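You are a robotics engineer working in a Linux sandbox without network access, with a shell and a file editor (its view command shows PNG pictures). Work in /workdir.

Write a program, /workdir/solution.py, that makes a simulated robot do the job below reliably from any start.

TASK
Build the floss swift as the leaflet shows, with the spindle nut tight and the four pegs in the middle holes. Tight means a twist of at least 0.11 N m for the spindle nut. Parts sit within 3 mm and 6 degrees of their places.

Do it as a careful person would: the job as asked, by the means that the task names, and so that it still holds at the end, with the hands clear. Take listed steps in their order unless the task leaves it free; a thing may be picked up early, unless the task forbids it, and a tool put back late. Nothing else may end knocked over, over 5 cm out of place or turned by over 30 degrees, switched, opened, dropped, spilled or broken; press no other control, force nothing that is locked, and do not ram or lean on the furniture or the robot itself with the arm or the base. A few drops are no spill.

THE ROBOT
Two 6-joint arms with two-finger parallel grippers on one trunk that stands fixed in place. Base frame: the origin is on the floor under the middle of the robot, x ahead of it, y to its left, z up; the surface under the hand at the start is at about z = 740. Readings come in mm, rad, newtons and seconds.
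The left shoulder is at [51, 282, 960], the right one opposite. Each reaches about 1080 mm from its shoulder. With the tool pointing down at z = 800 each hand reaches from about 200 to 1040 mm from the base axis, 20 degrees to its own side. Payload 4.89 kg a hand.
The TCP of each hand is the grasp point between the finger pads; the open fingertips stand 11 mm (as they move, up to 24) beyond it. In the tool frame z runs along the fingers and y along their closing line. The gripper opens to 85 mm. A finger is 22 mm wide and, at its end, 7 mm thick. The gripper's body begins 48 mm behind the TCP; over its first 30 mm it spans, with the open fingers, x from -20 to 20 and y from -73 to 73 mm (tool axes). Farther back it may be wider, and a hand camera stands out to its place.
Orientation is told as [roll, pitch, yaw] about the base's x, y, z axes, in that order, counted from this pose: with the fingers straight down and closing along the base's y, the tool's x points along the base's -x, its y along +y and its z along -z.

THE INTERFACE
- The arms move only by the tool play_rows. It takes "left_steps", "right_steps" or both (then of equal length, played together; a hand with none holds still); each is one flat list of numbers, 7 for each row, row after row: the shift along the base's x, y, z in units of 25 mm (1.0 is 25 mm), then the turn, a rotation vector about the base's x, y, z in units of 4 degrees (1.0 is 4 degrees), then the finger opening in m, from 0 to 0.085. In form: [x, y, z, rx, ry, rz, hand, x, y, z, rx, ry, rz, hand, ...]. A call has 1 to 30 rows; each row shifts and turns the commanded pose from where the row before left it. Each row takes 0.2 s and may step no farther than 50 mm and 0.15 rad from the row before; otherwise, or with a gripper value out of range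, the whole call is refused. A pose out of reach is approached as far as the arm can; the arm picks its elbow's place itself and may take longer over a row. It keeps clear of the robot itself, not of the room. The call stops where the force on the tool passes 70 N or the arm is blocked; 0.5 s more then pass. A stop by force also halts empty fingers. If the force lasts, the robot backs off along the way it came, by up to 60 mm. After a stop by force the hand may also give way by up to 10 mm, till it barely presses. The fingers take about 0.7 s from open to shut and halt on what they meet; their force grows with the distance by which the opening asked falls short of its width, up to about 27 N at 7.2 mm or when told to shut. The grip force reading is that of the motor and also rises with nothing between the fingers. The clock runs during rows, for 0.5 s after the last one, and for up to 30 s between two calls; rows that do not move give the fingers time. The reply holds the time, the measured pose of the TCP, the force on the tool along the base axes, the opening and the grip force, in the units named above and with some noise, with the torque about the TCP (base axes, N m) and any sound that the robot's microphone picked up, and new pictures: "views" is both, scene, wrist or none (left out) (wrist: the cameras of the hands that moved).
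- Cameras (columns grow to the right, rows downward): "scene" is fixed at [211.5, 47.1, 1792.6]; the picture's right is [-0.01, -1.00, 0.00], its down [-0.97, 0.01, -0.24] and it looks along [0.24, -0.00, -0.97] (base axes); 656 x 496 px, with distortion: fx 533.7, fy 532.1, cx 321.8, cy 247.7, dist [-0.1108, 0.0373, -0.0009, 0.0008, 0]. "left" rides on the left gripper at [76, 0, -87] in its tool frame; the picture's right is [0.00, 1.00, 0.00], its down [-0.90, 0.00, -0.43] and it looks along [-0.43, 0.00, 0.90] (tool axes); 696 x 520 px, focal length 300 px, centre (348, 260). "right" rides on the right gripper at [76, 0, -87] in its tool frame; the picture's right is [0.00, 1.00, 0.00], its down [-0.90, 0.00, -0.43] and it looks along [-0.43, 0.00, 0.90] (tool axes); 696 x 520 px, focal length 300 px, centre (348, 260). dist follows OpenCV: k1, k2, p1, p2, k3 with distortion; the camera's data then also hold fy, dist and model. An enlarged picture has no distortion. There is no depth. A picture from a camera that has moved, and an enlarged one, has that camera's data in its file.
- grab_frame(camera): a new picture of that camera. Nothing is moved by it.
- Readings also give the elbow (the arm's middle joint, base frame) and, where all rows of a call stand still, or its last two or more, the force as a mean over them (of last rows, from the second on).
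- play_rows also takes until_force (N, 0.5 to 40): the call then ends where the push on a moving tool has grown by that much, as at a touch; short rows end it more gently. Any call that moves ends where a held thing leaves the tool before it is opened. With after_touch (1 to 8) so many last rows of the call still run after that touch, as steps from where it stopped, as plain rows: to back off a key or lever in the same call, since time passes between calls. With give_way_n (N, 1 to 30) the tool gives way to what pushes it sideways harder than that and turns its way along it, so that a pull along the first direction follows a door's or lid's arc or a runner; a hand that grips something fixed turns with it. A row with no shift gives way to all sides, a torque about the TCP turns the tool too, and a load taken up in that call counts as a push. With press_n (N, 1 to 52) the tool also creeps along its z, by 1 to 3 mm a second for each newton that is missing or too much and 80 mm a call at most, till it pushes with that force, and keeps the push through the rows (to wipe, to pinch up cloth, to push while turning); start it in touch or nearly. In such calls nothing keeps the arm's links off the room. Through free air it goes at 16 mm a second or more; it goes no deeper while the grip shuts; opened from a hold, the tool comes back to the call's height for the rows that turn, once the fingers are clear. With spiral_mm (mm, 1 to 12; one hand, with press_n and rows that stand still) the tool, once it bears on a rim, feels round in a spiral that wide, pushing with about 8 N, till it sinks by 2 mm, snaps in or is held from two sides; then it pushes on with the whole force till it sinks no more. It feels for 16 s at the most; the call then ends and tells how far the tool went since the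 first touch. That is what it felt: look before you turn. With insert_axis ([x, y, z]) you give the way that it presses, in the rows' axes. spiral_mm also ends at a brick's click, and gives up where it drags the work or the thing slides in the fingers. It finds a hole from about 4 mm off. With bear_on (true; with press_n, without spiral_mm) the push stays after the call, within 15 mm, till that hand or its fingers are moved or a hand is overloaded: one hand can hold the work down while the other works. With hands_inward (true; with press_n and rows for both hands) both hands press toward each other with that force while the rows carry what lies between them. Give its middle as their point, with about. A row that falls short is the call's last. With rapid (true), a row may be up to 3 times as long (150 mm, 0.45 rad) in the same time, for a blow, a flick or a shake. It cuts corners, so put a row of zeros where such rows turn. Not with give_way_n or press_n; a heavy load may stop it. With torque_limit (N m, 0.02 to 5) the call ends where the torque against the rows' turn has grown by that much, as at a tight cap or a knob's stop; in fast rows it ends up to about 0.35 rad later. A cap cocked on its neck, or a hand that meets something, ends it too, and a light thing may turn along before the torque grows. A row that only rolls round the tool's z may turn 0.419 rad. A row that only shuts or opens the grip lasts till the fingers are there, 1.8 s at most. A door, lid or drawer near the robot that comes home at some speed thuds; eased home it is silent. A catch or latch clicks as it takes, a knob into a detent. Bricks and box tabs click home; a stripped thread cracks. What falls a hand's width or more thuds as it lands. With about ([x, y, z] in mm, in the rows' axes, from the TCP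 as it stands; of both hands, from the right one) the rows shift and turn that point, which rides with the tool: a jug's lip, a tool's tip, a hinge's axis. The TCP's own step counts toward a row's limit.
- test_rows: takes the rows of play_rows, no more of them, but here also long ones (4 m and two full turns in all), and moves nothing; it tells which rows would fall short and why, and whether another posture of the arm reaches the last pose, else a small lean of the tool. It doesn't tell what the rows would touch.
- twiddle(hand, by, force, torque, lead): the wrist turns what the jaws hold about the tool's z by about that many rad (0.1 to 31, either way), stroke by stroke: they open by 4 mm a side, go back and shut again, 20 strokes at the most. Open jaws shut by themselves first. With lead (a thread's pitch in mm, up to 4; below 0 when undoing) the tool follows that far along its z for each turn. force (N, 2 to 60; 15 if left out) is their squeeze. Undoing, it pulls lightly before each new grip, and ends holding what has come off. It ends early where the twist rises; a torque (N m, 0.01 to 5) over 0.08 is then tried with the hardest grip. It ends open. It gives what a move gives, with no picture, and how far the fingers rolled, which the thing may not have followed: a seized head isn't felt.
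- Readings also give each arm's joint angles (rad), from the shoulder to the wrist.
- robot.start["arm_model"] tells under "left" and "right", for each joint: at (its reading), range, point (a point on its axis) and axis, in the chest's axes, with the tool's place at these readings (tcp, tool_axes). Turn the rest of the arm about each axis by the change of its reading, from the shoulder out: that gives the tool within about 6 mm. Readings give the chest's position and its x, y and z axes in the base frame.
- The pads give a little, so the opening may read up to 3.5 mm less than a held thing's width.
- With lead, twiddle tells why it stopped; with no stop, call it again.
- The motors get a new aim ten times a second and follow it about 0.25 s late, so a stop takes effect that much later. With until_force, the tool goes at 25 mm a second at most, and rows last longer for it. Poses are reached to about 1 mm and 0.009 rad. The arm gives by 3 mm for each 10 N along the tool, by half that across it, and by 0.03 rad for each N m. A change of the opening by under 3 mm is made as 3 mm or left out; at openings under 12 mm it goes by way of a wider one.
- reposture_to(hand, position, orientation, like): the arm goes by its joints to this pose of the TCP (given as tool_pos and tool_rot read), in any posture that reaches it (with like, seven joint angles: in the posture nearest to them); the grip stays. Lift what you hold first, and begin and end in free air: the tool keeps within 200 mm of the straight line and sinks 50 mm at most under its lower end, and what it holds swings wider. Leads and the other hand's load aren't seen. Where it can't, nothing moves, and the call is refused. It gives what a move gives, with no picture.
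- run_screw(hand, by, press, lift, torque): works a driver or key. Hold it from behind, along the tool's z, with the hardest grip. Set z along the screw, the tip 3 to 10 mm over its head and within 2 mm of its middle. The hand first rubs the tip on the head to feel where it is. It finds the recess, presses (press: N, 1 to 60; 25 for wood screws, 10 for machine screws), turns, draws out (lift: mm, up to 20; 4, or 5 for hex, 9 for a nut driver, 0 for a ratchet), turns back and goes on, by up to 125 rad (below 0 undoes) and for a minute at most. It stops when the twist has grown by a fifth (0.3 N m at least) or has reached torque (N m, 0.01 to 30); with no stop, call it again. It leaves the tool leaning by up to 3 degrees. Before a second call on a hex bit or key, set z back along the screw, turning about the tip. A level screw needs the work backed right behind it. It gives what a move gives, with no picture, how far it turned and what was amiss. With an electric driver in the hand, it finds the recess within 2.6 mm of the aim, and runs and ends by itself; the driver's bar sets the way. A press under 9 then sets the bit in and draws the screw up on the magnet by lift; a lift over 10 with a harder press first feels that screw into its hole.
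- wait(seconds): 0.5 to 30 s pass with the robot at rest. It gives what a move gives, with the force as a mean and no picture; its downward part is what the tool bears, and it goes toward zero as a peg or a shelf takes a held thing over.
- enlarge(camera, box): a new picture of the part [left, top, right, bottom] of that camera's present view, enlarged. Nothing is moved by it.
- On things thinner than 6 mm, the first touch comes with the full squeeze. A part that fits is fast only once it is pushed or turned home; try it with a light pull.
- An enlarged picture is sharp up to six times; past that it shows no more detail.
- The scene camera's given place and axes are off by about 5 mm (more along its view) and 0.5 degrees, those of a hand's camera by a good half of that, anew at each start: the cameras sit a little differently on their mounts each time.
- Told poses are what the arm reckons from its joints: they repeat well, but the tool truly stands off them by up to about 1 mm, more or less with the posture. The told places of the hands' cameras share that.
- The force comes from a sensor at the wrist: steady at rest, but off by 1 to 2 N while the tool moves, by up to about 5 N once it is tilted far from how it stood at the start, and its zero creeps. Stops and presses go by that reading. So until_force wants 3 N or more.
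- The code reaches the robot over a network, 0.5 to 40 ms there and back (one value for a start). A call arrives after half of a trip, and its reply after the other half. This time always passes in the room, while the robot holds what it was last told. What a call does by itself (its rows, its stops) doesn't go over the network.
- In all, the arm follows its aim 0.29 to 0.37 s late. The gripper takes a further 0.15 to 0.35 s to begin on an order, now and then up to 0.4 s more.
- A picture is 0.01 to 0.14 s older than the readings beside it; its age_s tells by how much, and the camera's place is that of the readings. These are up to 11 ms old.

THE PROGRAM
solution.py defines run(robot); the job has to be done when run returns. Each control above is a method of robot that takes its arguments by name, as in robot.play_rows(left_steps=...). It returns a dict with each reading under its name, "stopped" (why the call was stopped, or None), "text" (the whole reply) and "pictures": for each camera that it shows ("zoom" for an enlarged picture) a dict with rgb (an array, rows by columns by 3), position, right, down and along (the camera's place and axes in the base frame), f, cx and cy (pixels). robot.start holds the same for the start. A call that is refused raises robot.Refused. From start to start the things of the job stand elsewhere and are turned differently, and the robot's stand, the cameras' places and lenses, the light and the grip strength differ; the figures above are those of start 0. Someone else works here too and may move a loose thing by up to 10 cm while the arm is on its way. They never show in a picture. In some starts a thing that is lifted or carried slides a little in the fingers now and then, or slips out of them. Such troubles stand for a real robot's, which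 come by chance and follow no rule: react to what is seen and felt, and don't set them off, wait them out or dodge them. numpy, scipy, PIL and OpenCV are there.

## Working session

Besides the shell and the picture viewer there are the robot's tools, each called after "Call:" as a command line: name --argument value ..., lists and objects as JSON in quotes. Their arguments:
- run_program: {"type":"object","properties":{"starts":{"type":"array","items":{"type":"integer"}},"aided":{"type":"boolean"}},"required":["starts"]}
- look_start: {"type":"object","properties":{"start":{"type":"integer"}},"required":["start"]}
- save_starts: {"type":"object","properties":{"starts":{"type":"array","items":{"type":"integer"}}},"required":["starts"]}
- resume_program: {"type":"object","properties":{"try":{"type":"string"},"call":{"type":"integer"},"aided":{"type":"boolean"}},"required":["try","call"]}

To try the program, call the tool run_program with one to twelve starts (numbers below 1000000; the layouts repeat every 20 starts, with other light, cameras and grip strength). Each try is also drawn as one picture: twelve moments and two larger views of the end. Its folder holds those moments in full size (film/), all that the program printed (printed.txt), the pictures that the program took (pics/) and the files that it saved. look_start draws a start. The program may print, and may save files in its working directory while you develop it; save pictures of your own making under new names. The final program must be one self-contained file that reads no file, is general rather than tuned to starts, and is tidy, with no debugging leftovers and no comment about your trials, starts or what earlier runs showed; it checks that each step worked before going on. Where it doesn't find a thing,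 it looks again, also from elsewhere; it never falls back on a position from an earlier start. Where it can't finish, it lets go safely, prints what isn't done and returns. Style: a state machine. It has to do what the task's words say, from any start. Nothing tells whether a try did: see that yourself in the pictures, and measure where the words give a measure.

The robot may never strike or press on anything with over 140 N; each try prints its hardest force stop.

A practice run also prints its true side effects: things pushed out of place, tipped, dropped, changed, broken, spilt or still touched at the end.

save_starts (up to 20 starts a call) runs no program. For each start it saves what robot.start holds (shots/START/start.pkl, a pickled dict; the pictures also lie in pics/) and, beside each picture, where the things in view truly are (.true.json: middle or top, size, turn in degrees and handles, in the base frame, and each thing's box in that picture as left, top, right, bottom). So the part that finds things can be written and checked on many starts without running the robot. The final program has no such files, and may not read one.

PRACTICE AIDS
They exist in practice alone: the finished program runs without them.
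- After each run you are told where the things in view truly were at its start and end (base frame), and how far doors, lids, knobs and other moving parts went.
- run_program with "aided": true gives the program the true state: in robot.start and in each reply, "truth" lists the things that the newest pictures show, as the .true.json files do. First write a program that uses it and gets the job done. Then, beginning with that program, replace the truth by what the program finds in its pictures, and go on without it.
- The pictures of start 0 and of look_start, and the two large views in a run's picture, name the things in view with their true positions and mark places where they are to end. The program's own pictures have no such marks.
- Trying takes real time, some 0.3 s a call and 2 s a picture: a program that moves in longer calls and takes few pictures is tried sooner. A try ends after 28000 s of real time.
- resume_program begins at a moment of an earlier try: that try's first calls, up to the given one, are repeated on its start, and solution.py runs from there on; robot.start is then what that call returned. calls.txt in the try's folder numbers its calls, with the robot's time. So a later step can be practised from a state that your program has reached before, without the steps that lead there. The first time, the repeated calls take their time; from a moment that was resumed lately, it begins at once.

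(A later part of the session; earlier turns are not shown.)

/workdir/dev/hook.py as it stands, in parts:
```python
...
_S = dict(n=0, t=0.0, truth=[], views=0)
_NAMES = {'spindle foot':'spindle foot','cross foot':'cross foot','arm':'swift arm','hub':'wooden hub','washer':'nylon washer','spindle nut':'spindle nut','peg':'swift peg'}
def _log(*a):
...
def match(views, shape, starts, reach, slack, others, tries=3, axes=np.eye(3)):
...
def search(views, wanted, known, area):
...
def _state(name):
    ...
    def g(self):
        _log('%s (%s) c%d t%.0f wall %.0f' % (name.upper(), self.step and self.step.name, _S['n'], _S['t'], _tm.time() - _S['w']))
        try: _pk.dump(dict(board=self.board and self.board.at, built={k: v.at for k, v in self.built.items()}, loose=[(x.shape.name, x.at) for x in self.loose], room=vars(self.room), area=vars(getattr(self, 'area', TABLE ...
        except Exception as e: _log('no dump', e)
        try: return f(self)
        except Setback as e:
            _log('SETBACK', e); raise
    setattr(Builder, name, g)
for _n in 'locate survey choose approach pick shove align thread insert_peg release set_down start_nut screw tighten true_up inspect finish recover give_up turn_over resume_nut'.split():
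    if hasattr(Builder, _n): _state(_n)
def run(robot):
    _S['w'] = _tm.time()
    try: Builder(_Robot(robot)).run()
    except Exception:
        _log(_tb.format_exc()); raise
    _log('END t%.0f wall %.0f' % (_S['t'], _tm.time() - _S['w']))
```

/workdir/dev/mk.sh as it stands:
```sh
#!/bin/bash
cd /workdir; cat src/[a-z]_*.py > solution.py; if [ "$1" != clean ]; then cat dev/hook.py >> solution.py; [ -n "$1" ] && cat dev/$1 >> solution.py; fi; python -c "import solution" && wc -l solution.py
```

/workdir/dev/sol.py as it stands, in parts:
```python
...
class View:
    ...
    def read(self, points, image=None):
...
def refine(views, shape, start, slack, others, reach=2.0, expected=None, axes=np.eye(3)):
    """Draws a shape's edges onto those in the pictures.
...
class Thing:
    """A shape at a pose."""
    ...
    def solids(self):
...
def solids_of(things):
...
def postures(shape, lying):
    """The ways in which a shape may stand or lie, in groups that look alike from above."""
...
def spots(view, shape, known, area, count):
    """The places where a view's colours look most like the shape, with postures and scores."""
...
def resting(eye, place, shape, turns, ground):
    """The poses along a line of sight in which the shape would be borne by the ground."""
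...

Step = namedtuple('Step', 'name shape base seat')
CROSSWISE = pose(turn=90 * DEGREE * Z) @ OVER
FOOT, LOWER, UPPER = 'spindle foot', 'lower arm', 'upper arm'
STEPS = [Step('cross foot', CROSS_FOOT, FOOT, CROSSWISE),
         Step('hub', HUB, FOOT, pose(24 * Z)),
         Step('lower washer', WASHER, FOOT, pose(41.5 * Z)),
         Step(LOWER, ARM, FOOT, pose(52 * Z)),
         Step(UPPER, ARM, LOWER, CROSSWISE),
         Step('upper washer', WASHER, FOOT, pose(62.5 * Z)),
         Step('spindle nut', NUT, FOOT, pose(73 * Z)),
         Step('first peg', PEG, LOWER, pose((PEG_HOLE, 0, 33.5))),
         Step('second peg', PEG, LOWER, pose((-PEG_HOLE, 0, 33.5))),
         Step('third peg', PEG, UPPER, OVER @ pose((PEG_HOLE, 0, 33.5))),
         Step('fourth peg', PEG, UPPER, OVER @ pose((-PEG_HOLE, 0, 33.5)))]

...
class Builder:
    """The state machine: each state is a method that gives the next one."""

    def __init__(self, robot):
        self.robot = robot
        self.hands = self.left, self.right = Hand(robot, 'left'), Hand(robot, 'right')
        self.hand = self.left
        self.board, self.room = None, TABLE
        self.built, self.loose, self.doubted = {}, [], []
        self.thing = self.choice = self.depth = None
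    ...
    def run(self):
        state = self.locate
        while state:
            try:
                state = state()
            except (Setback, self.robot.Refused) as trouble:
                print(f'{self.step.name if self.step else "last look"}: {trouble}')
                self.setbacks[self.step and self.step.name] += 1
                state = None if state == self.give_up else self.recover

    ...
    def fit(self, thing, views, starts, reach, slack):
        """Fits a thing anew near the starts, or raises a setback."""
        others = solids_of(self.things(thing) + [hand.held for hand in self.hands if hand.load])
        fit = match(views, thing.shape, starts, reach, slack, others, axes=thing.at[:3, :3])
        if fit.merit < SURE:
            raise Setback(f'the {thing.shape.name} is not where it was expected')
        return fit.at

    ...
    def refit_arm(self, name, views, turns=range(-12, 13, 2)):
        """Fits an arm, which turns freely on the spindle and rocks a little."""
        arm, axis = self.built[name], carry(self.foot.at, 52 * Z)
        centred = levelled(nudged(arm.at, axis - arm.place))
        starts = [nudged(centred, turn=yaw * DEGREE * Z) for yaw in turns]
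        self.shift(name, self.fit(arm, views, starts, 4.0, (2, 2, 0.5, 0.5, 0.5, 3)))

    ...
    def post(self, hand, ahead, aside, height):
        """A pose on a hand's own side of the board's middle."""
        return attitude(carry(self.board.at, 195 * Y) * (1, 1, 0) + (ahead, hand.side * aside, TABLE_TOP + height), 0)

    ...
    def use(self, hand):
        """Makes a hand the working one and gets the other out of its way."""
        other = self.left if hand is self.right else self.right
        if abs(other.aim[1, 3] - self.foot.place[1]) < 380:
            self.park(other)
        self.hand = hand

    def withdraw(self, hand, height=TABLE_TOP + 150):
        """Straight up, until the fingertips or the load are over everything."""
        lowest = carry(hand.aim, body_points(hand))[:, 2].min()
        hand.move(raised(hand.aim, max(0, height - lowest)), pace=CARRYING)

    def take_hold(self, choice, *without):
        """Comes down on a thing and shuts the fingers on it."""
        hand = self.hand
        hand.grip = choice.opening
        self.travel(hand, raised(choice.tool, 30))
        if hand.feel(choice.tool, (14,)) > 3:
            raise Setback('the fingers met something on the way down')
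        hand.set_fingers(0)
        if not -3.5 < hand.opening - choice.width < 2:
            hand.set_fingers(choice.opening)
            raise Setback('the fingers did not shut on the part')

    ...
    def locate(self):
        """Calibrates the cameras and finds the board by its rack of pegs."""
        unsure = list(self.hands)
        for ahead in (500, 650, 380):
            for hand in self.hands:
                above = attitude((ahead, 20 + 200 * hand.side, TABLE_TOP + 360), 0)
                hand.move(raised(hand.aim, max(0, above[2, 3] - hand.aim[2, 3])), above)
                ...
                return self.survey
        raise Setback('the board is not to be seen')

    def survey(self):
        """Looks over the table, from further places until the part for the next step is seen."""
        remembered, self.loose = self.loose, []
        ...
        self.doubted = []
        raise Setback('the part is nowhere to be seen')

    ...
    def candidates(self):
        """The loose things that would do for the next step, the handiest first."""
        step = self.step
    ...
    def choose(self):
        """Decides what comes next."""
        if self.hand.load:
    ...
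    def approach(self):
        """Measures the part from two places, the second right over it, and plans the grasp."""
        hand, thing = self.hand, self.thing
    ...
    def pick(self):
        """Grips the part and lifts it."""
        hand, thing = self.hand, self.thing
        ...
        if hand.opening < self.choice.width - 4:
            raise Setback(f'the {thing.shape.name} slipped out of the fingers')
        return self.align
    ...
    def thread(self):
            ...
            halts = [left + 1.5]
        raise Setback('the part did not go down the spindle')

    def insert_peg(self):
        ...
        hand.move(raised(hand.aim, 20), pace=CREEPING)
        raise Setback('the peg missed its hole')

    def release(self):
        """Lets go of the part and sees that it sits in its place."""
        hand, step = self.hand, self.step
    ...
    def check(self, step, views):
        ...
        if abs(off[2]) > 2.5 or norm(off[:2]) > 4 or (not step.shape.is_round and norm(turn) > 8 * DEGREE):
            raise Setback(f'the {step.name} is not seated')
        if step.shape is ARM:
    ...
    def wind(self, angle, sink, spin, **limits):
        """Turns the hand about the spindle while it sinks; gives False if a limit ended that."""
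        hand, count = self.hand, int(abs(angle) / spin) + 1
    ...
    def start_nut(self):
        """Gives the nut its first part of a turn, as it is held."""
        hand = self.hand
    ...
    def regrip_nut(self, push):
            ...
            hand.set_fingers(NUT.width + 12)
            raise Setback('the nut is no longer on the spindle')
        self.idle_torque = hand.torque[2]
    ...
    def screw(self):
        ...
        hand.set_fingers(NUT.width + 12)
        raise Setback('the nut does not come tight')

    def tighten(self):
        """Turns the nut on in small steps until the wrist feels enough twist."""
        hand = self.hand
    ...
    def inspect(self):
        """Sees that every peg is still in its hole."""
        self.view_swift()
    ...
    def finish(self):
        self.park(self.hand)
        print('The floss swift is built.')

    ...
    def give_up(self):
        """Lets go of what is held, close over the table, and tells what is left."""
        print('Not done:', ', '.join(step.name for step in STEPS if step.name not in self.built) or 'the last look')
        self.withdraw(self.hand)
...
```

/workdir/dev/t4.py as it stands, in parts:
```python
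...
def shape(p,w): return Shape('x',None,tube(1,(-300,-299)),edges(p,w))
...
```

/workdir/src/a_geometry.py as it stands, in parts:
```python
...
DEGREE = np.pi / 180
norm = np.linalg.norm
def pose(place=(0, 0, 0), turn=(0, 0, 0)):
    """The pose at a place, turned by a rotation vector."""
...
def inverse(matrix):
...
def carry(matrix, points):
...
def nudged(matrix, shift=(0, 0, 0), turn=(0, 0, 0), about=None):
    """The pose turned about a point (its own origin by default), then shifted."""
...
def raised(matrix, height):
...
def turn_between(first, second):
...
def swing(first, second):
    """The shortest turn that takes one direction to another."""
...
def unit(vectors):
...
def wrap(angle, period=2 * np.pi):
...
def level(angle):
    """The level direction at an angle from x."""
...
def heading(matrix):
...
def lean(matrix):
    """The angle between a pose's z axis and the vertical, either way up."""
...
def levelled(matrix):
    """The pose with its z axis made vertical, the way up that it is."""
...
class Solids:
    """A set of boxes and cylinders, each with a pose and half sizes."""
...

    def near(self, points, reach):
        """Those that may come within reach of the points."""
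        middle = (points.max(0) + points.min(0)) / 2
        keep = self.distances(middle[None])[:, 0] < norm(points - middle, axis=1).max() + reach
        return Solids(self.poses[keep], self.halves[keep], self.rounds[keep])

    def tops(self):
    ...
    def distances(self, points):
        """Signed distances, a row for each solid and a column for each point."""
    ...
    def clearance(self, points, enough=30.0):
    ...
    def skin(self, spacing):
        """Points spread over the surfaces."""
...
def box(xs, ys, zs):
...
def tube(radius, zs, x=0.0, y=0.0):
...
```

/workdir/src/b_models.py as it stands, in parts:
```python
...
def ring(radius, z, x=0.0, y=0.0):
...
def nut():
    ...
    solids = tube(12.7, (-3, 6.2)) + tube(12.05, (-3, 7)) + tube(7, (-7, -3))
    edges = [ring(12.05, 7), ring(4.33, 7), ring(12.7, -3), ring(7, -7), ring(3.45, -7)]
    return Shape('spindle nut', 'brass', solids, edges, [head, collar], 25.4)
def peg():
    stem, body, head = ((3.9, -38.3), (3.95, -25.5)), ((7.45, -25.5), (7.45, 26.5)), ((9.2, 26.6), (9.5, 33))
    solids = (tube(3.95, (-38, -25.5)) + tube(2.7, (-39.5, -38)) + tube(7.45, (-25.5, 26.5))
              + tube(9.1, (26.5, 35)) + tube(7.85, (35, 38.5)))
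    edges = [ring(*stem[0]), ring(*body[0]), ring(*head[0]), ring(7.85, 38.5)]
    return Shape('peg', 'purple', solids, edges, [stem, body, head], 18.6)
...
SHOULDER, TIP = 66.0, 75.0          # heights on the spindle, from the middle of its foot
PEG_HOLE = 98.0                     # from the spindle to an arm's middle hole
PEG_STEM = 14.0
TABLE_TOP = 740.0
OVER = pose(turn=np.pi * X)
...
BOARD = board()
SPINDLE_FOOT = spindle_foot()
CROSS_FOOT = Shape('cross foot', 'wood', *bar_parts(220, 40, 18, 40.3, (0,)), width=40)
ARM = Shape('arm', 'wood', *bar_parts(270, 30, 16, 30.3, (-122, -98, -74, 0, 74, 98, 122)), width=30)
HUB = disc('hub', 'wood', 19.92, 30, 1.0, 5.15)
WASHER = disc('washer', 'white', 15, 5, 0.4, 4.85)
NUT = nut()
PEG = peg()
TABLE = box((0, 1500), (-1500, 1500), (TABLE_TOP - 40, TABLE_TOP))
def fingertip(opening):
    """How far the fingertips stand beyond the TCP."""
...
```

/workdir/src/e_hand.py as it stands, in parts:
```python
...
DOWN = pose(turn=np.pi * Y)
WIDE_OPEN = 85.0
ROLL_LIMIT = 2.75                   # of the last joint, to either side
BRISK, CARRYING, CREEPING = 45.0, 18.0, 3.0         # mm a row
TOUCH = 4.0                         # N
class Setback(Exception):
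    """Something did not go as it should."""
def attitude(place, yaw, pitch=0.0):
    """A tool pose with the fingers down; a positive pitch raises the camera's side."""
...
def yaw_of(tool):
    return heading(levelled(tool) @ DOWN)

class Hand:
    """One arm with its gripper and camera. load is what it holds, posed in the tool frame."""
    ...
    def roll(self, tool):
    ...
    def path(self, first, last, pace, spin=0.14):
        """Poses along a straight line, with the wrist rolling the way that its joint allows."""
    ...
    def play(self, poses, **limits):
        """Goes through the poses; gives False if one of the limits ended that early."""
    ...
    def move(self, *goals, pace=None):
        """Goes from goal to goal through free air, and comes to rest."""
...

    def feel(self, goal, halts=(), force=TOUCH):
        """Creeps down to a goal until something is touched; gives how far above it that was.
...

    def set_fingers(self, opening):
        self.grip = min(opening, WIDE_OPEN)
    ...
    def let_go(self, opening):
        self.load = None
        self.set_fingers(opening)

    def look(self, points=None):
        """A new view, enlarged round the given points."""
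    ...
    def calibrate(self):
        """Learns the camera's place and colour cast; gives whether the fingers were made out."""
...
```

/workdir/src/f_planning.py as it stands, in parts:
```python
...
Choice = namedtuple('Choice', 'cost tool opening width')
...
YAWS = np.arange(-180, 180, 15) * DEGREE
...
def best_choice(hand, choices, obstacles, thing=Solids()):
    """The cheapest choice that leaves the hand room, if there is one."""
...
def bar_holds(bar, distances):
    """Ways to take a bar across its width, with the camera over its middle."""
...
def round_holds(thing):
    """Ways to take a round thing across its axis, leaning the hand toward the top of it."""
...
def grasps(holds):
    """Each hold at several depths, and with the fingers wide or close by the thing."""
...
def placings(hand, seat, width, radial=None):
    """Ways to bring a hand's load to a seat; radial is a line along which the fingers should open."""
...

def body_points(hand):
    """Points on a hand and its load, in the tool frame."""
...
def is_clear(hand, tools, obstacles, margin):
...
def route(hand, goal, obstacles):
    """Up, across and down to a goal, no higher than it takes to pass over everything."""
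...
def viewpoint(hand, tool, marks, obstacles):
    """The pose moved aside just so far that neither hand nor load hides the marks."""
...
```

```bash
cd /workdir; cat > dev/ed.py <<'E'
def sub(f,a,b):
    f='/workdir/'+f; s=open(f).read(); assert s.count(a)==1,(f,a,s.count(a)); open(f,'w').write(s.replace(a,b))
def between(f,a,b,new):
    f='/workdir/'+f; s=open(f).read(); assert s.count(a)==1,(f,a,s.count(a)); i=s.index(a); j=s.index(b,i) if b else len(s); open(f,'w').write(s[:i]+new+s[j:])
E
cd dev; python - <<'E'
from ed import *
f='src/b_models.py'
sub(f,"((7.45, -25.5), (7.45, 26.5)), ((9.2, 26.6), (9.5, 33))","((7.5, -25.5), (7.5, 26.5)), ((9.38, 26.6), (9.62, 33))")
sub(f,"ring(7.85, 38.5)]","ring(7.95, 38.5)]")
sub(f,"ring(4.33, 7)","ring(4.42, 7)")
f='src/a_geometry.py'
sub(f,'''    def near(self, points, reach):''','''    def only(self, keep):
        return Solids(self.poses[keep], self.halves[keep], self.rounds[keep])

    def near(self, points, reach):''')
sub(f,'''        keep = self.distances(middle[None])[:, 0] < norm(points - middle, axis=1).max() + reach
        return Solids(self.poses[keep], self.halves[keep], self.rounds[keep])
''','''        return self.only(self.distances(middle[None])[:, 0] < norm(points - middle, axis=1).max() + reach)
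''')
f='src/e_hand.py'
sub(f,"    return heading(levelled(tool) @ DOWN)","    return heading(nudged(tool, turn=swing(tool[:3, 2], -Z)) @ DOWN)")
between(f,"    def feel(self","    def set_fingers",'''    def reckon(self):
        """Counts the next moves from where the tool really is."""
        self.aim = self.tool

    def steady(self, goal, point):
        """Brings a point that rides with the tool exactly to where it is in the goal pose.

        The arm rounds steps of under a millimetre, so each correction goes out and back.
        """
        for share in (1, 0.8, 0.6, 0.6, 0.6, 0.6):
            miss = point - carry(self.tool @ inverse(goal), point)
            if norm(miss[:2]) < 0.3 and abs(miss[2]) < 1.5:
                break
            target = nudged(self.aim, share * miss)
            self.play([nudged(target, (1.7, 1.7, 2)), target])

    def feel(self, goal, force=TOUCH):
        """Creeps straight down to a goal's height until something is touched; gives what is left."""
        self.play(self.path(self.aim, raised(self.aim, goal[2, 3] - self.tool[2, 3]), CREEPING), until_force=force)
        return self.tool[2, 3] - goal[2, 3]

''')
sub(f,'''        self.load = None
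        self.set_fingers(opening)
''','''        self.load = None
        self.set_fingers(opening)
        self.reckon()
''')
f='src/f_planning.py'
sub(f,'''def body_points(hand):''','''def layings(hand, places, obstacles):
    """Ways to put a hand's load down at some places so that it stays, at best the right way up."""
    load = hand.load
    rests = {PEG: {90: 0}, NUT: {0: 0, 90: 3, 180: 6}}.get(load.shape, {0: 0, 180: 0})
    for pitch in np.arange(-30, 61, 5) * DEGREE:
        tilt = np.arccos(np.clip((attitude((0, 0, 0), 0, pitch) @ load.at)[2, 2], -1, 1)) / DEGREE
        cost = min(extra + (abs(tilt - rest) / 8) ** 2 for rest, extra in rests.items())
        for rank, place in enumerate(places if cost < 10 else []):
            for yaw in np.array([90, -90, 45, -45, 0]) * DEGREE:
                tool = attitude((0, 0, 0), yaw, pitch)
                points = carry(tool, load.points)
                tool = nudged(tool, place - points.mean(0) * (1, 1, 0) + (1 - points[:, 2].min()) * Z)
                if obstacles.clearance(carry(tool, load.points) + 10 * Z, 10) >= 10:
                    for drop in (0, 3, 6):
                        yield Choice(cost + rank / 2 + drop / 3 + abs(np.cos(yaw)), raised(tool, drop),
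                                     hand.opening + 13, hand.opening)


def way_out(thing, obstacles):
    """The level shift along a free path that gives a thing most room."""
    points = thing.points
    around = obstacles.only(obstacles.tops() > points[:, 2].min() + 3)
    ways = [distance * level(yaw) for distance in (20, 40, 60) for yaw in YAWS]
    least = min(around.clearance(points), 0) - 0.5
    return max(ways, key=lambda way: around.clearance(points + way) - norm(way) / 5
               - 100 * any(around.clearance(points + share * way) < least for share in (0.1, 0.3, 0.6)))


def body_points(hand):''')
E
cat > /workdir/src/g_builder.py <<'E'
# ----------------------------------------------------------------------------------- the job

Step = namedtuple('Step', 'name shape base seat')
CROSSWISE = pose(turn=90 * DEGREE * Z) @ OVER
FOOT, CROSS, LOWER, UPPER = 'spindle foot', 'cross foot', 'lower arm', 'upper arm'
STEPS = [Step(CROSS, CROSS_FOOT, FOOT, CROSSWISE),
         Step('hub', HUB, FOOT, pose(24 * Z)),
         Step('lower washer', WASHER, FOOT, pose(41.5 * Z)),
         Step(LOWER, ARM, FOOT, pose(52 * Z)),
         Step(UPPER, ARM, LOWER, CROSSWISE),
         Step('upper washer', WASHER, FOOT, pose(62.5 * Z)),
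         Step('spindle nut', NUT, FOOT, pose(73 * Z)),
         Step('first peg', PEG, LOWER, pose((PEG_HOLE, 0, 33.5))),
         Step('second peg', PEG, LOWER, pose((-PEG_HOLE, 0, 33.5))),
         Step('third peg', PEG, UPPER, OVER @ pose((PEG_HOLE, 0, 33.5))),
         Step('fourth peg', PEG, UPPER, OVER @ pose((-PEG_HOLE, 0, 33.5)))]
PEG_STEPS = STEPS[-4:]

SURE = 0.52                         # merit of a fit that is believed
PATIENCE = 10                       # setbacks in one step before the job is given up
THREAD = 6.0                        # how far the nut runs down, at 1 mm a turn
TIGHT, TIGHT_ENOUGH = 0.18, 0.14    # N m
LOOKOUTS = ((-35, 220, 280), (70, 250, 300), (-90, 480, 330), (60, 480, 330), (-130, 200, 330))


class Builder:
    """The state machine: each state is a method that gives the next one."""

    def __init__(self, robot):
        self.robot = robot
        self.left, self.right = Hand(robot, 'left'), Hand(robot, 'right')
        self.hand = self.left                   # the one at work
        self.board = None
        self.room = self.area = TABLE           # what to keep clear of; where parts may lie
        self.built, self.loose, self.doubted = {}, [], []
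        self.thing = None                       # the part that is to be taken next
        self.last_left = None                   # a part that was left somewhere, unconfirmed
        self.choice = None                      # the planned grasp or placing
        self.depth = 0.0                        # how far the load goes in
        self.run_down = 0.0                     # turns that the nut has been given
        self.idle_torque = 0.0
        self.setbacks = Counter()

    def run(self):
        state = self.locate
        while state:
            try:
                state = state()
            except (Setback, self.robot.Refused) as trouble:
                state = None if state == self.give_up else self.setback(trouble)

    def setback(self, reason):
        name = self.step.name if self.step else 'last look'
        print(f'{name}: {reason}')
        self.setbacks[name] += 1
        return self.recover if self.setbacks[name] < PATIENCE else self.give_up

    # What is known

    @property
    def step(self):
        return next((step for step in STEPS if step.name not in self.built), None)

    @property
    def foot(self):
        return self.built[FOOT]

    @property
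    def idle_hand(self):
        return self.left if self.hand is self.right else self.right

    def things(self, *without):
        return [thing for thing in (self.board, *self.built.values(), *self.loose)
                if thing and thing not in without]

    def carried(self):
        return [hand.held for hand in (self.left, self.right) if hand.load]

    def obstacles(self, *without):
        return solids_of(self.things(*without)) + self.room

    def seat(self, step):
        return levelled(self.built[step.base].at @ step.seat)

    def is_seated(self, step, at):
        seat = self.seat(step)
        off, turn = at[:3, 3] - seat[:3, 3], turn_between(seat, at)
        is_square = lean(at) < 8 * DEGREE and (step.shape.is_round or at[2, 2] * seat[2, 2] > 0
                                               and abs(wrap(turn[2], np.pi)) < 8 * DEGREE)
        return is_square and norm(off[:2]) < 4 and abs(off[2]) < (6 if step.shape is PEG else 3)

    def candidates(self):
        """The loose things that would do for the next step, the handiest first."""
        seat = self.seat(self.step)
        things = [thing for thing in self.loose if thing.shape is self.step.shape]
        return sorted(things, key=lambda thing: norm(thing.place - seat[:3, 3])
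                      + 500 * norm(thing.at[:3, 2] - seat[:3, 2]) * (thing.shape in (ARM, PEG)))

    # Keeping that up to date

    def fit(self, thing, views, starts, reach, slack):
        """Fits a thing anew near the starts, or raises a setback."""
        others = solids_of(self.things(thing) + self.carried())
        fit = match(views, thing.shape, starts, reach, slack, others, axes=thing.at[:3, :3])
        if fit.merit < SURE:
            raise Setback(f'the {thing.shape.name} is not where it was expected')
        return fit.at

    def shift(self, name, at, is_whole=False):
        """Notes a built part's new pose, and that of the arms and pegs or of the whole swift with it."""
        moved = at @ inverse(self.built[name].at)
        for other, part in self.built.items():
            if is_whole or other in (LOWER, UPPER) or part.shape is PEG:
                part.at = moved @ part.at

    def refit_feet(self, views, span=18):
        """Fits the spindle foot, or the cross foot where too little of the other is seen."""
        for name in (FOOT, CROSS):
            foot = self.built[name]
            starts = [nudged(foot.at, turn=yaw * DEGREE * Z) for yaw in range(-span, span + 1, 3)]
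            try:
                return self.shift(name, self.fit(foot, views, starts, 8.0, LYING_FLAT), is_whole=True)
            except Setback:
                if name == CROSS or CROSS not in self.built:
                    raise

    def refit_arm(self, name, views, span=12):
        """Fits an arm, which turns freely on the spindle and rocks a little."""
        arm = self.built[name]
        centred = levelled(nudged(arm.at, carry(self.foot.at, 52 * Z) - arm.place))
        starts = [nudged(centred, turn=yaw * DEGREE * Z) for yaw in range(-span, span + 1, 2)]
        self.shift(name, self.fit(arm, views, starts, 5.0, (2, 2, 0.5, 0.5, 0.5, 3)))

    def refit_load(self, view):
        """Sees how the load lies in the fingers now; gives whether it was made out."""
        hand = self.hand
        held, pads = hand.held, carry(hand.tool, 12 * Z)
        for pitches in ((0, -5, 5, -11, 11), (-16, 16, -22, 22, -30, 30, -40, 40)):
            starts = [nudged(held.at, drop * Z, pitch * DEGREE * hand.tool[:3, 1], pads)
                      for drop in (0, -4, -8, 4, 8) for pitch in pitches]
            fit = match([view], held.shape, starts, 7.0, (3, 1, 3, 1, 5, 1), Solids(), 5, hand.tool[:3, :3])
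            if fit.merit > SURE:
                hand.load.at = inverse(hand.tool) @ fit.at
                return True
        return False

    def confirm(self, step, views):
        """Counts a step as done if its part is seen in its place, else as not done; gives which."""
        self.built.pop(step.name, None)
        part = Thing(step.shape, self.seat(step))
        try:
            at = self.fit(part, views, [raised(part.at, rise) for rise in (0, 4, 8)], 3.0, (1, 1, 3, 2, 2, 3))
        except Setback:
            return False
        if self.is_seated(step, at):
            self.adopt(step, at)
        return step.name in self.built

    def adopt(self, step, at):
        """Counts a step as done, with its part seen in the given pose."""
        seat = self.seat(step)
        turn = wrap(heading(at) - heading(seat), np.pi) if step.name == LOWER else 0
        self.built[step.name] = Thing(step.shape, nudged(seat, turn=turn * Z))

    def update_swift(self, views):
        """Finds the swift again, even where it has been pushed away, and its arms and pegs."""
        spans = {name: 44 if mate in self.built else 88 for name, mate in ((FOOT, CROSS), (LOWER, UPPER))}
        try:
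            self.refit_feet(views, spans[FOOT])
        except Setback:
            name = LOWER if LOWER in self.built else FOOT
            top, shifts = self.built[name], range(-100, 101, 40)
            starts = [nudged(top.at, (x, y, 0), yaw * DEGREE * Z) for x in shifts for y in shifts
                      for yaw in range(-spans[name], spans[name] + 1, 4)]
            fit = match(views, top.shape, starts, 21.0, LYING_FLAT, solids_of(self.carried()), 4)
            if fit.merit < SURE:
                raise
            self.shift(name, fit.at, is_whole=True)
            self.refit_feet(views, spans[FOOT])
        if LOWER in self.built:
            self.refit_arm(LOWER, views, spans[LOWER])
        for step in PEG_STEPS if 'spindle nut' in self.built else ():
            self.confirm(step, views)

    # Ways

    def travel(self, hand, goal):
        hand.move(*route(hand, goal, self.obstacles()))

    def post(self, hand, ahead, aside, height):
        """A pose on a hand's own side of the board's middle."""
        middle = carry(self.board.at, 195 * Y) * (1, 1, 0)
        return attitude(middle + (ahead, hand.side * aside, TABLE_TOP + height), 0)

    def park(self, hand):
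        self.travel(hand, self.post(hand, -80, 430, 300))

    def use(self, hand):
        """Makes a hand the working one and gets the other out of its way."""
        self.hand = hand
        if abs(self.idle_hand.aim[1, 3] - self.foot.place[1]) < 330:
            self.park(self.idle_hand)

    def withdraw(self, hand, height=TABLE_TOP + 155):
        """Straight up, until the fingertips or the load are over everything."""
        lowest = carry(hand.aim, body_points(hand))[:, 2].min()
        hand.move(raised(hand.aim, max(0, height - lowest)), pace=CARRYING)

    def take_hold(self, choice):
        """Comes down on a thing and shuts the fingers on it."""
        hand = self.hand
        hand.grip = choice.opening
        hand.reckon()
        self.travel(hand, raised(choice.tool, 26))
        if hand.feel(choice.tool) > 3:
            raise Setback('the fingers met something on the way down')
        hand.set_fingers(0)
        if not -3.5 < hand.opening - choice.width < 2:
            hand.set_fingers(choice.opening)
            raise Setback('the fingers did not shut on the part')

    def wind(self, angle, sink, spin, **limits):
        """Turns the hand about the spindle while it sinks; gives False if a limit ended that."""
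        hand, count = self.hand, int(abs(angle) / spin) + 1
        return hand.play([nudged(hand.aim, -sink * share * Z, angle * share * Z, self.foot.place)
                          for share in np.arange(1, count + 1) / count], **limits)

    # States: finding things

    def locate(self):
        """Calibrates the cameras and finds the board by its rack of pegs."""
        unsure = hands = [self.left, self.right]
        for ahead in (500, 650, 380):
            for hand in hands:
                above = attitude((ahead, 20 + 200 * hand.side, TABLE_TOP + 360), 0)
                hand.move(raised(hand.aim, max(0, above[2, 3] - hand.aim[2, 3])), above)
            unsure = [hand for hand in unsure if not hand.calibrate()]
            views = [hand.look() for hand in hands]
            areas = (tube(130, (0, 2000), *place[:2]) for view in views[::-1]
                     for place, _, score in spots(view, PEG, [], TABLE, 1) if score > 0.6)
            board = next((board for area in areas for board in search(views, [BOARD], [], area)), None)
            if board and not unsure:
                self.board = Thing(BOARD, refine(views, BOARD, board.at, LYING_FLAT, Solids(), 3.0).at)
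                back = self.board.solids.skin(1000.0)[:, 0].max()
                leaflet = box((0, 200), (-1000, 1000), (70, 340)).at(pose((back + 18, 0, TABLE_TOP), 36 * DEGREE * Y))
                self.room = TABLE + leaflet
                self.area = box((0, back + 70), self.board.place[1] + np.array([-700, 900]), (0, 2000))
                return self.survey
        raise Setback('the board is not to be seen')

    def survey(self):
        """Looks over the table, from further places until the part for the next step is seen."""
        remembered, hands = solids_of(self.loose), (self.hand, self.idle_hand)
        self.loose = [self.last_left] if self.last_left and not self.hand.load else []
        is_fresh = False
        for lookout in LOOKOUTS:
            for hand in hands:
                hand.grip = hand.grip if hand.load else WIDE_OPEN
                hand.move(*route(hand, self.post(hand, *lookout), self.obstacles() + remembered))
            views = [hand.look() for hand in hands]
            try:
                if FOOT not in self.built:
                    self.built.update((FOOT, foot) for foot in search(views, [SPINDLE_FOOT], self.things(), self.area))
                elif not is_fresh:
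                    self.update_swift(views)
            except Setback:
                continue
            is_fresh = FOOT in self.built
            if is_fresh:
                wanted = Counter(step.shape for step in STEPS if step.name not in self.built)
                wanted.subtract(thing.shape for thing in self.loose + self.carried())
                self.loose += search(views, sorted(wanted.elements(), key=lambda shape: shape.is_round),
                                     self.things() + self.carried() + self.doubted, self.area)
                if self.hand.load or not self.step or self.candidates():
                    return self.choose
        self.doubted = []
        raise Setback('the part is nowhere to be seen' if is_fresh else 'the spindle is nowhere to be seen')

    def choose(self):
        """Decides what comes next."""
        if self.hand.load:
            self.use(self.hand)
            return self.align
        if not self.step:
            self.use(self.hand)
            return self.true_up
        if not self.candidates():
            return self.survey
        self.thing, self.last_left = self.candidates()[0], None
        self.use(self.left if self.thing.place[1] > self.foot.place[1] + 20 else self.right)
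        return self.approach

    # States: taking a part

    def approach(self):
        """Measures the part from two places, the second right over it, and plans the grasp."""
        hand, thing, step = self.hand, self.thing, self.step
        hand.grip = min(thing.shape.width + 22, WIDE_OPEN)
        yaw = 0 if thing.shape.is_round else wrap(heading(thing.at), np.pi)
        goal = attitude(thing.place + 40 * level(yaw) - 45 * hand.side * level(yaw + np.pi / 2)
                        + (thing.shape.height / 2 + 50) * Z, yaw)
        while not is_clear(hand, [goal], self.obstacles(), 20):
            goal = raised(goal, 10)
        views = []
        for _ in range(4):
            self.travel(hand, goal)
            views[1:] = [hand.look(thing.points)]
            self.measure(thing, views)
            off = thing.place - self.seat(step)[:3, 3]
            if thing.shape is NUT and norm(off[:2]) < 4:
                self.loose.remove(thing)
                self.run_down = THREAD - np.clip(off[2], 0, THREAD)
                return self.screw
            if self.is_seated(step, thing.at):
                self.loose.remove(thing)
                self.adopt(step, thing.at)
                return self.choose
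            holds = round_holds(thing) if thing.shape.is_round else bar_holds(thing, (36, 52, 70))
            self.choice = best_choice(hand, grasps(holds), self.obstacles(thing), thing.solids)
            if not self.choice:
                return self.shove
            goal, hand.grip = raised(self.choice.tool, 38), self.choice.opening
            if len(views) == 2 and norm(goal[:3, 3] - hand.aim[:3, 3]) < 15 and norm(turn_between(goal, hand.aim)) < 0.3:
                break
        return self.pick

    def measure(self, thing, views):
        """Fits a loose thing, whichever way it lies, and the bars close by it."""
        starts = [raised(thing.at, rise) for rise in (0, -3, 3, -7, 7)]
        if thing.shape in (HUB, NUT, WASHER):
            starts += resting(views[0].eye, thing.place, thing.shape, postures(thing.shape, False)[0],
                              self.obstacles(thing))
        elif not thing.shape.is_round:
            starts += [start @ OVER for start in starts]
        slack = (5, 5, 5, 6, 6, 3)
        try:
            thing.at = self.fit(thing, views, starts, 10.0, slack)
        except Setback:
            views[:] = [self.hand.look()]
            found = search(views, [thing.shape], self.things(thing), tube(120, (0, 2000), *thing.place[:2]))
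            if not found:
                self.doubted += [thing] * thing.shape.is_round
                raise
            thing.at = found[0].at
        for other in self.loose:
            if other is not thing and not other.shape.is_round and other.solids.clearance(thing.points) < 28:
                other.at = self.fit(other, views, [other.at], 5.0, (3, 3, 1, 0.5, 0.5, 2))

    def pick(self):
        """Grips the part and lifts it."""
        hand, thing = self.hand, self.thing
        self.take_hold(self.choice)
        self.loose.remove(thing)
        hold = inverse(hand.tool) @ thing.at
        hand.load = Thing(thing.shape, nudged(hold, -hold[1, 3] * Y))
        hand.move(raised(hand.aim, 25), pace=8.0)
        if hand.opening < self.choice.width - 4:
            raise Setback(f'the {thing.shape.name} slipped out of the fingers')
        return self.align

    def shove(self):
        """Drags a part that is hemmed in to where there is more room, with the fingertips on its top."""
        hand, thing = self.hand, self.thing
        way = way_out(thing, self.obstacles(thing))
        top = thing.place * (1, 1, 0) + (thing.points[:, 2].max() + fingertip(0) + 1) * Z
        touches = [Choice(abs(yaw) / 2, attitude(top, yaw), 0, 0) for yaw in YAWS]
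        choice = best_choice(hand, touches, self.obstacles(thing))
        if not choice:
            self.doubted.append(thing)
            raise Setback(f'there is no room for the fingers at the {thing.shape.name}')
        hand.set_fingers(0)
        self.travel(hand, raised(choice.tool, 8))
        hand.feel(raised(choice.tool, -12))
        hand.move(raised(hand.aim, -2.5))
        hand.play(hand.path(hand.aim, nudged(hand.aim, way), 4.0), until_force=15.0)
        hand.move(raised(hand.aim, 20))
        return self.setback(f'the {thing.shape.name} had to be moved to make room for the fingers')

    def set_down(self):
        """Puts the load on a free spot of the board, to be taken anew."""
        hand, obstacles = self.hand, self.obstacles()
        places = [carry(self.board.at, (x, 195 + hand.side * y, -8)) for x in range(-100, 61, 40)
                  for y in range(90, 331, 40)]
        places.sort(key=lambda place: -obstacles.clearance((place + 45 * Z)[None], 45)
                    - obstacles.only(obstacles.tops() > place[2] + 3).clearance(place[None], 70))
        choice = best_choice(hand, layings(hand, places[:4], obstacles), obstacles)
        if not choice:
            raise Setback(f'there is no place to put the {hand.load.shape.name} down')
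        self.travel(hand, raised(choice.tool, 25))
        hand.feel(choice.tool, 3.0)
        part = hand.held
        hand.let_go(choice.opening)
        self.loose.append(part)
        self.withdraw(hand)
        return self.setback(f'the {part.shape.name} sat badly in the fingers and was put down')

    # States: fitting a part

    def plan_placing(self):
        """Chooses how the load goes to its seat; gives whether there is a way."""
        hand, step = self.hand, self.step
        seat, radial = self.seat(step), None
        if step.shape is PEG:
            radial, depth = unit((seat[:3, 3] - self.foot.place) * (1, 1, 0)), PEG_STEM
        else:
            depth = self.foot.place[2] + TIP - seat[2, 3] + step.shape.height / 2
        for short in {NUT: [THREAD - 0.5], PEG: [1.5]}.get(step.shape, [0.7, 1.7, 3.0]):
            choices = placings(hand, raised(seat, short), hand.opening, radial)
            self.choice, self.depth = best_choice(hand, choices, self.obstacles()), depth - short
            if self.choice:
                return True
        return False

    def entry(self):
        """The hole or the spindle's tip that the next part goes onto."""
        if self.step.shape is PEG:
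            return carry(self.seat(self.step), -25.5 * Z)
        return carry(self.foot.at, TIP * Z)

    def align(self):
        """Carries the load close to its seat, measures the two in one picture and lines them up."""
        hand, step = self.hand, self.step
        if not self.plan_placing():
            return self.set_down
        marks = self.entry() + ring(5.0, 0)[:, :3]
        self.travel(hand, viewpoint(hand, raised(self.choice.tool, self.depth + 12), marks, self.obstacles()))
        held = hand.held
        core = held.points[norm((held.points - held.place)[:, :2], axis=1) < 45]
        views = [hand.look(np.r_[core, self.entry() + ring(22.0, 0)[:, :3]]), hand.look()]
        if not self.refit_load(views[0]):
            return self.set_down
        if step.base == FOOT:
            self.refit_feet(views)
        else:
            self.refit_arm(step.base, views)
        if not self.plan_placing():
            return self.set_down
        hand.reckon()
        over = raised(self.choice.tool, self.depth + 4)
        hand.move(raised(over, max(4, hand.aim[2, 3] - over[2, 3])), over, pace=12.0)
        hand.steady(over, self.entry() + 4 * Z)
        return self.insert_peg if step.shape is PEG else self.thread

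    def thread(self):
        """Lowers the load over the spindle, trying a little to the sides where it catches."""
        hand, step, goal = self.hand, self.step, self.choice.tool
        self.last_left = Thing(step.shape, raised(self.seat(step), THREAD * (step.shape is NUT)))
        for count in range(1, 11):
            left = hand.feel(goal)
            if left < 1.8:
                return self.start_nut if step.shape is NUT else self.release
            aside = 0.5 * np.sqrt(count) * level(2.4 * count)
            hand.move(raised(hand.aim, 2), nudged(goal, aside + (left + 2) * Z))
        raise Setback('the part did not go down the spindle')

    def dip(self, hole):
        """How far the arm has been tipped down at one of its holes."""
        hand, arm = self.hand, self.built[self.step.base]
        down = unit(np.cross(Z, hole - arm.place))
        starts = [nudged(arm.at, turn=tilt * DEGREE * down) for tilt in (0, 2, 4)]
        views = [hand.look(hole + ring(40.0, 0)[:, :3]), hand.look()]
        tipped = self.fit(arm, views, starts, 2.0, (0.3, 0.3, 0.3, 1, 3, 2))
        return hole[2] - carry(tipped @ inverse(arm.at), hole)[2]

    def insert_peg(self):
        """Enters the peg half way; where that tips the arm, sways it until the arm comes up round it."""
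        hand, goal, hole = self.hand, self.choice.tool, self.entry()
        outward = unit((hole - self.foot.place) * (1, 1, 0))
        if hand.feel(raised(goal, 5.5), 3.0) < 2:
            for sway in (0, 1.2, 2.0):
                if sway:
                    hand.play([nudged(hand.aim, share * sway * outward) for share in (1, 1, 0, -1, -1, 0, 0)])
                if self.dip(hole) < 3:
                    hand.feel(goal, 3.0)
                    return self.release
        hand.move(raised(hand.aim, 20), pace=CREEPING)
        raise Setback('the peg missed its hole')

    def release(self):
        """Lets go of the part and sees that it sits in its place."""
        hand, step = self.hand, self.step
        hand.let_go(hand.opening + 13)
        points = Thing(step.shape, self.seat(step)).points
        self.withdraw(hand, max(points[:, 2].max(), self.foot.place[2] + TIP) + 15)
        if not self.confirm(step, [hand.look(points)]):
            raise Setback(f'the {step.name} is not seated')
        self.doubted, self.last_left = [], None
        return self.true_up if step.shape is NUT else self.choose

    # States: the nut

    def start_nut(self):
        """Gives the nut its first part of a turn, as it is held."""
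        hand = self.hand
        hand.load = None
        angle = min(hand.roll(hand.aim) + ROLL_LIMIT, 2.0)
        self.wind(-angle, 0, 0.13)
        self.run_down = angle / (2 * np.pi)
        return self.screw

    def regrip_nut(self):
        """Takes the nut anew, with the wrist wound back."""
        hand = self.hand
        nut = self.last_left = Thing(NUT, raised(self.seat(self.step), max(THREAD - self.run_down, 0)))
        hand.let_go(NUT.width + 13)
        grasp = attitude(nut.place + (fingertip(NUT.width) - 2.5) * Z, yaw_of(hand.aim))
        if hand.aim[2, 3] > grasp[2, 3] + 15:
            self.travel(hand, raised(grasp, 15))
        hand.move(grasp, pace=5.0)
        self.wind(ROLL_LIMIT - hand.roll(hand.aim), 0, 0.41)
        hand.set_fingers(0)
        if abs(hand.opening - NUT.width) > 3:
            raise Setback('the nut is no longer on the spindle')
        self.idle_torque = hand.torque[2]

    def screw(self):
        """Runs the nut down until it meets the spindle's shoulder, bearing on it to keep the swift still."""
        hand, stroke = self.hand, 2 * ROLL_LIMIT
        while self.run_down < THREAD + 4:
            push, spin = (3.5, 0.19) if self.run_down > THREAD - 2 else (1.2, 0.41)
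            self.regrip_nut()
            hand.move(raised(hand.aim, -push))
            before = hand.roll(hand.aim)
            is_free = self.wind(-stroke, stroke / (2 * np.pi), spin, torque_limit=0.08)
            self.run_down += (before - hand.roll(hand.tool)) / (2 * np.pi)
            if not is_free:
                return self.tighten
            hand.move(raised(hand.aim, push))
        raise Setback('the nut does not come tight')

    def tighten(self):
        """Turns the nut on in small steps until the wrist feels enough twist."""
        hand = self.hand
        if hand.roll(hand.aim) < 1.2 - ROLL_LIMIT:
            self.regrip_nut()
        hand.move(raised(hand.aim, -5))
        twists, reached = [0], 0
        while reached < TIGHT and len(twists) <= 16:
            hand.play([nudged(hand.aim, turn=-0.07 * Z, about=self.foot.place)] * 2)
            twists.append(hand.torque[2] - self.idle_torque)
            reached = max(reached, np.mean(twists[-2:]))
        hand.move(raised(hand.aim, 4))
        if reached < TIGHT_ENOUGH:
            raise Setback('the nut is not tight yet')
        return self.release

    # States: finishing

    def true_up(self):
        """Looks down on the swift and turns its arms until they stand over the feet."""
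        hand = self.hand
        for attempt in range(4):
            hand.grip = WIDE_OPEN
            self.travel(hand, attitude(self.foot.place + (15, 55 * hand.side, 195), 0))
            views = [hand.look()]
            self.refit_feet(views, 44)
            self.refit_arm(LOWER, views, 44)
            off = wrap(heading(self.built[LOWER].at) - heading(self.foot.at), np.pi)
            if abs(off) < 2 * DEGREE:
                return self.choose if self.step else self.inspect
            arms = [self.built[LOWER], self.built[UPPER]]
            holds = [hold for arm in arms for hold in bar_holds(arm, (105, 52))]
            choice = best_choice(hand, grasps(holds), self.obstacles(*arms), solids_of(arms))
            if not choice:
                break
            self.take_hold(choice)
            self.wind(-off, 0, 0.05)
            hand.let_go(choice.opening)
            self.shift(LOWER, nudged(self.built[LOWER].at, turn=-off * Z))
            self.withdraw(hand)
        raise Setback('the arms do not stand over the feet')

    def inspect(self):
        """Sees that every peg is still in its hole."""
        for step in PEG_STEPS:
            if not self.confirm(step, [self.hand.look(self.built[step.name].points)]):
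                raise Setback('the peg is not in its hole')
        return self.finish

    def finish(self):
        self.park(self.hand)
        print('The floss swift is built.')

    def get_free(self):
        """Opens the fingers unless they carry a load, and takes the hand up."""
        hand = self.hand
        hand.play([hand.aim] * 2)
        if hand.grip == 0 and not (hand.load and hand.opening > 8):
            hand.let_go(hand.opening + 13)
        self.withdraw(hand)

    def recover(self):
        """Gets the working hand free, to look at everything again."""
        if not self.board:
            return self.locate
        self.get_free()
        return self.survey

    def give_up(self):
        """Tells what is left, puts down what is held and gets out of the way."""
        print('Not done:', ', '.join(step.name for step in STEPS if step.name not in self.built) or 'the last look')
        if self.board:
            self.get_free()
            if self.hand.load:
                self.set_down()
            self.park(self.hand)


def run(robot):
    Builder(robot).run()
E
python - <<'E'
from ed import *
sub('dev/hook.py',"trued=self.is_trued, ","")
sub('dev/hook.py',"        except Setback as e:\n            _log('SETBACK', e); raise\n","        finally: pass\n")
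sub('dev/hook.py',"def run(robot):","_sb = Builder.setback\ndef _setback(self, reason):\n    _log('SETBACK', reason); return _sb(self, reason)\nBuilder.setback = _setback\ndef run(robot):")
E
cd ..; dev/mk.sh; python -m pyflakes solution.py 2>/dev/null | head
```

```text
1675 solution.py
```

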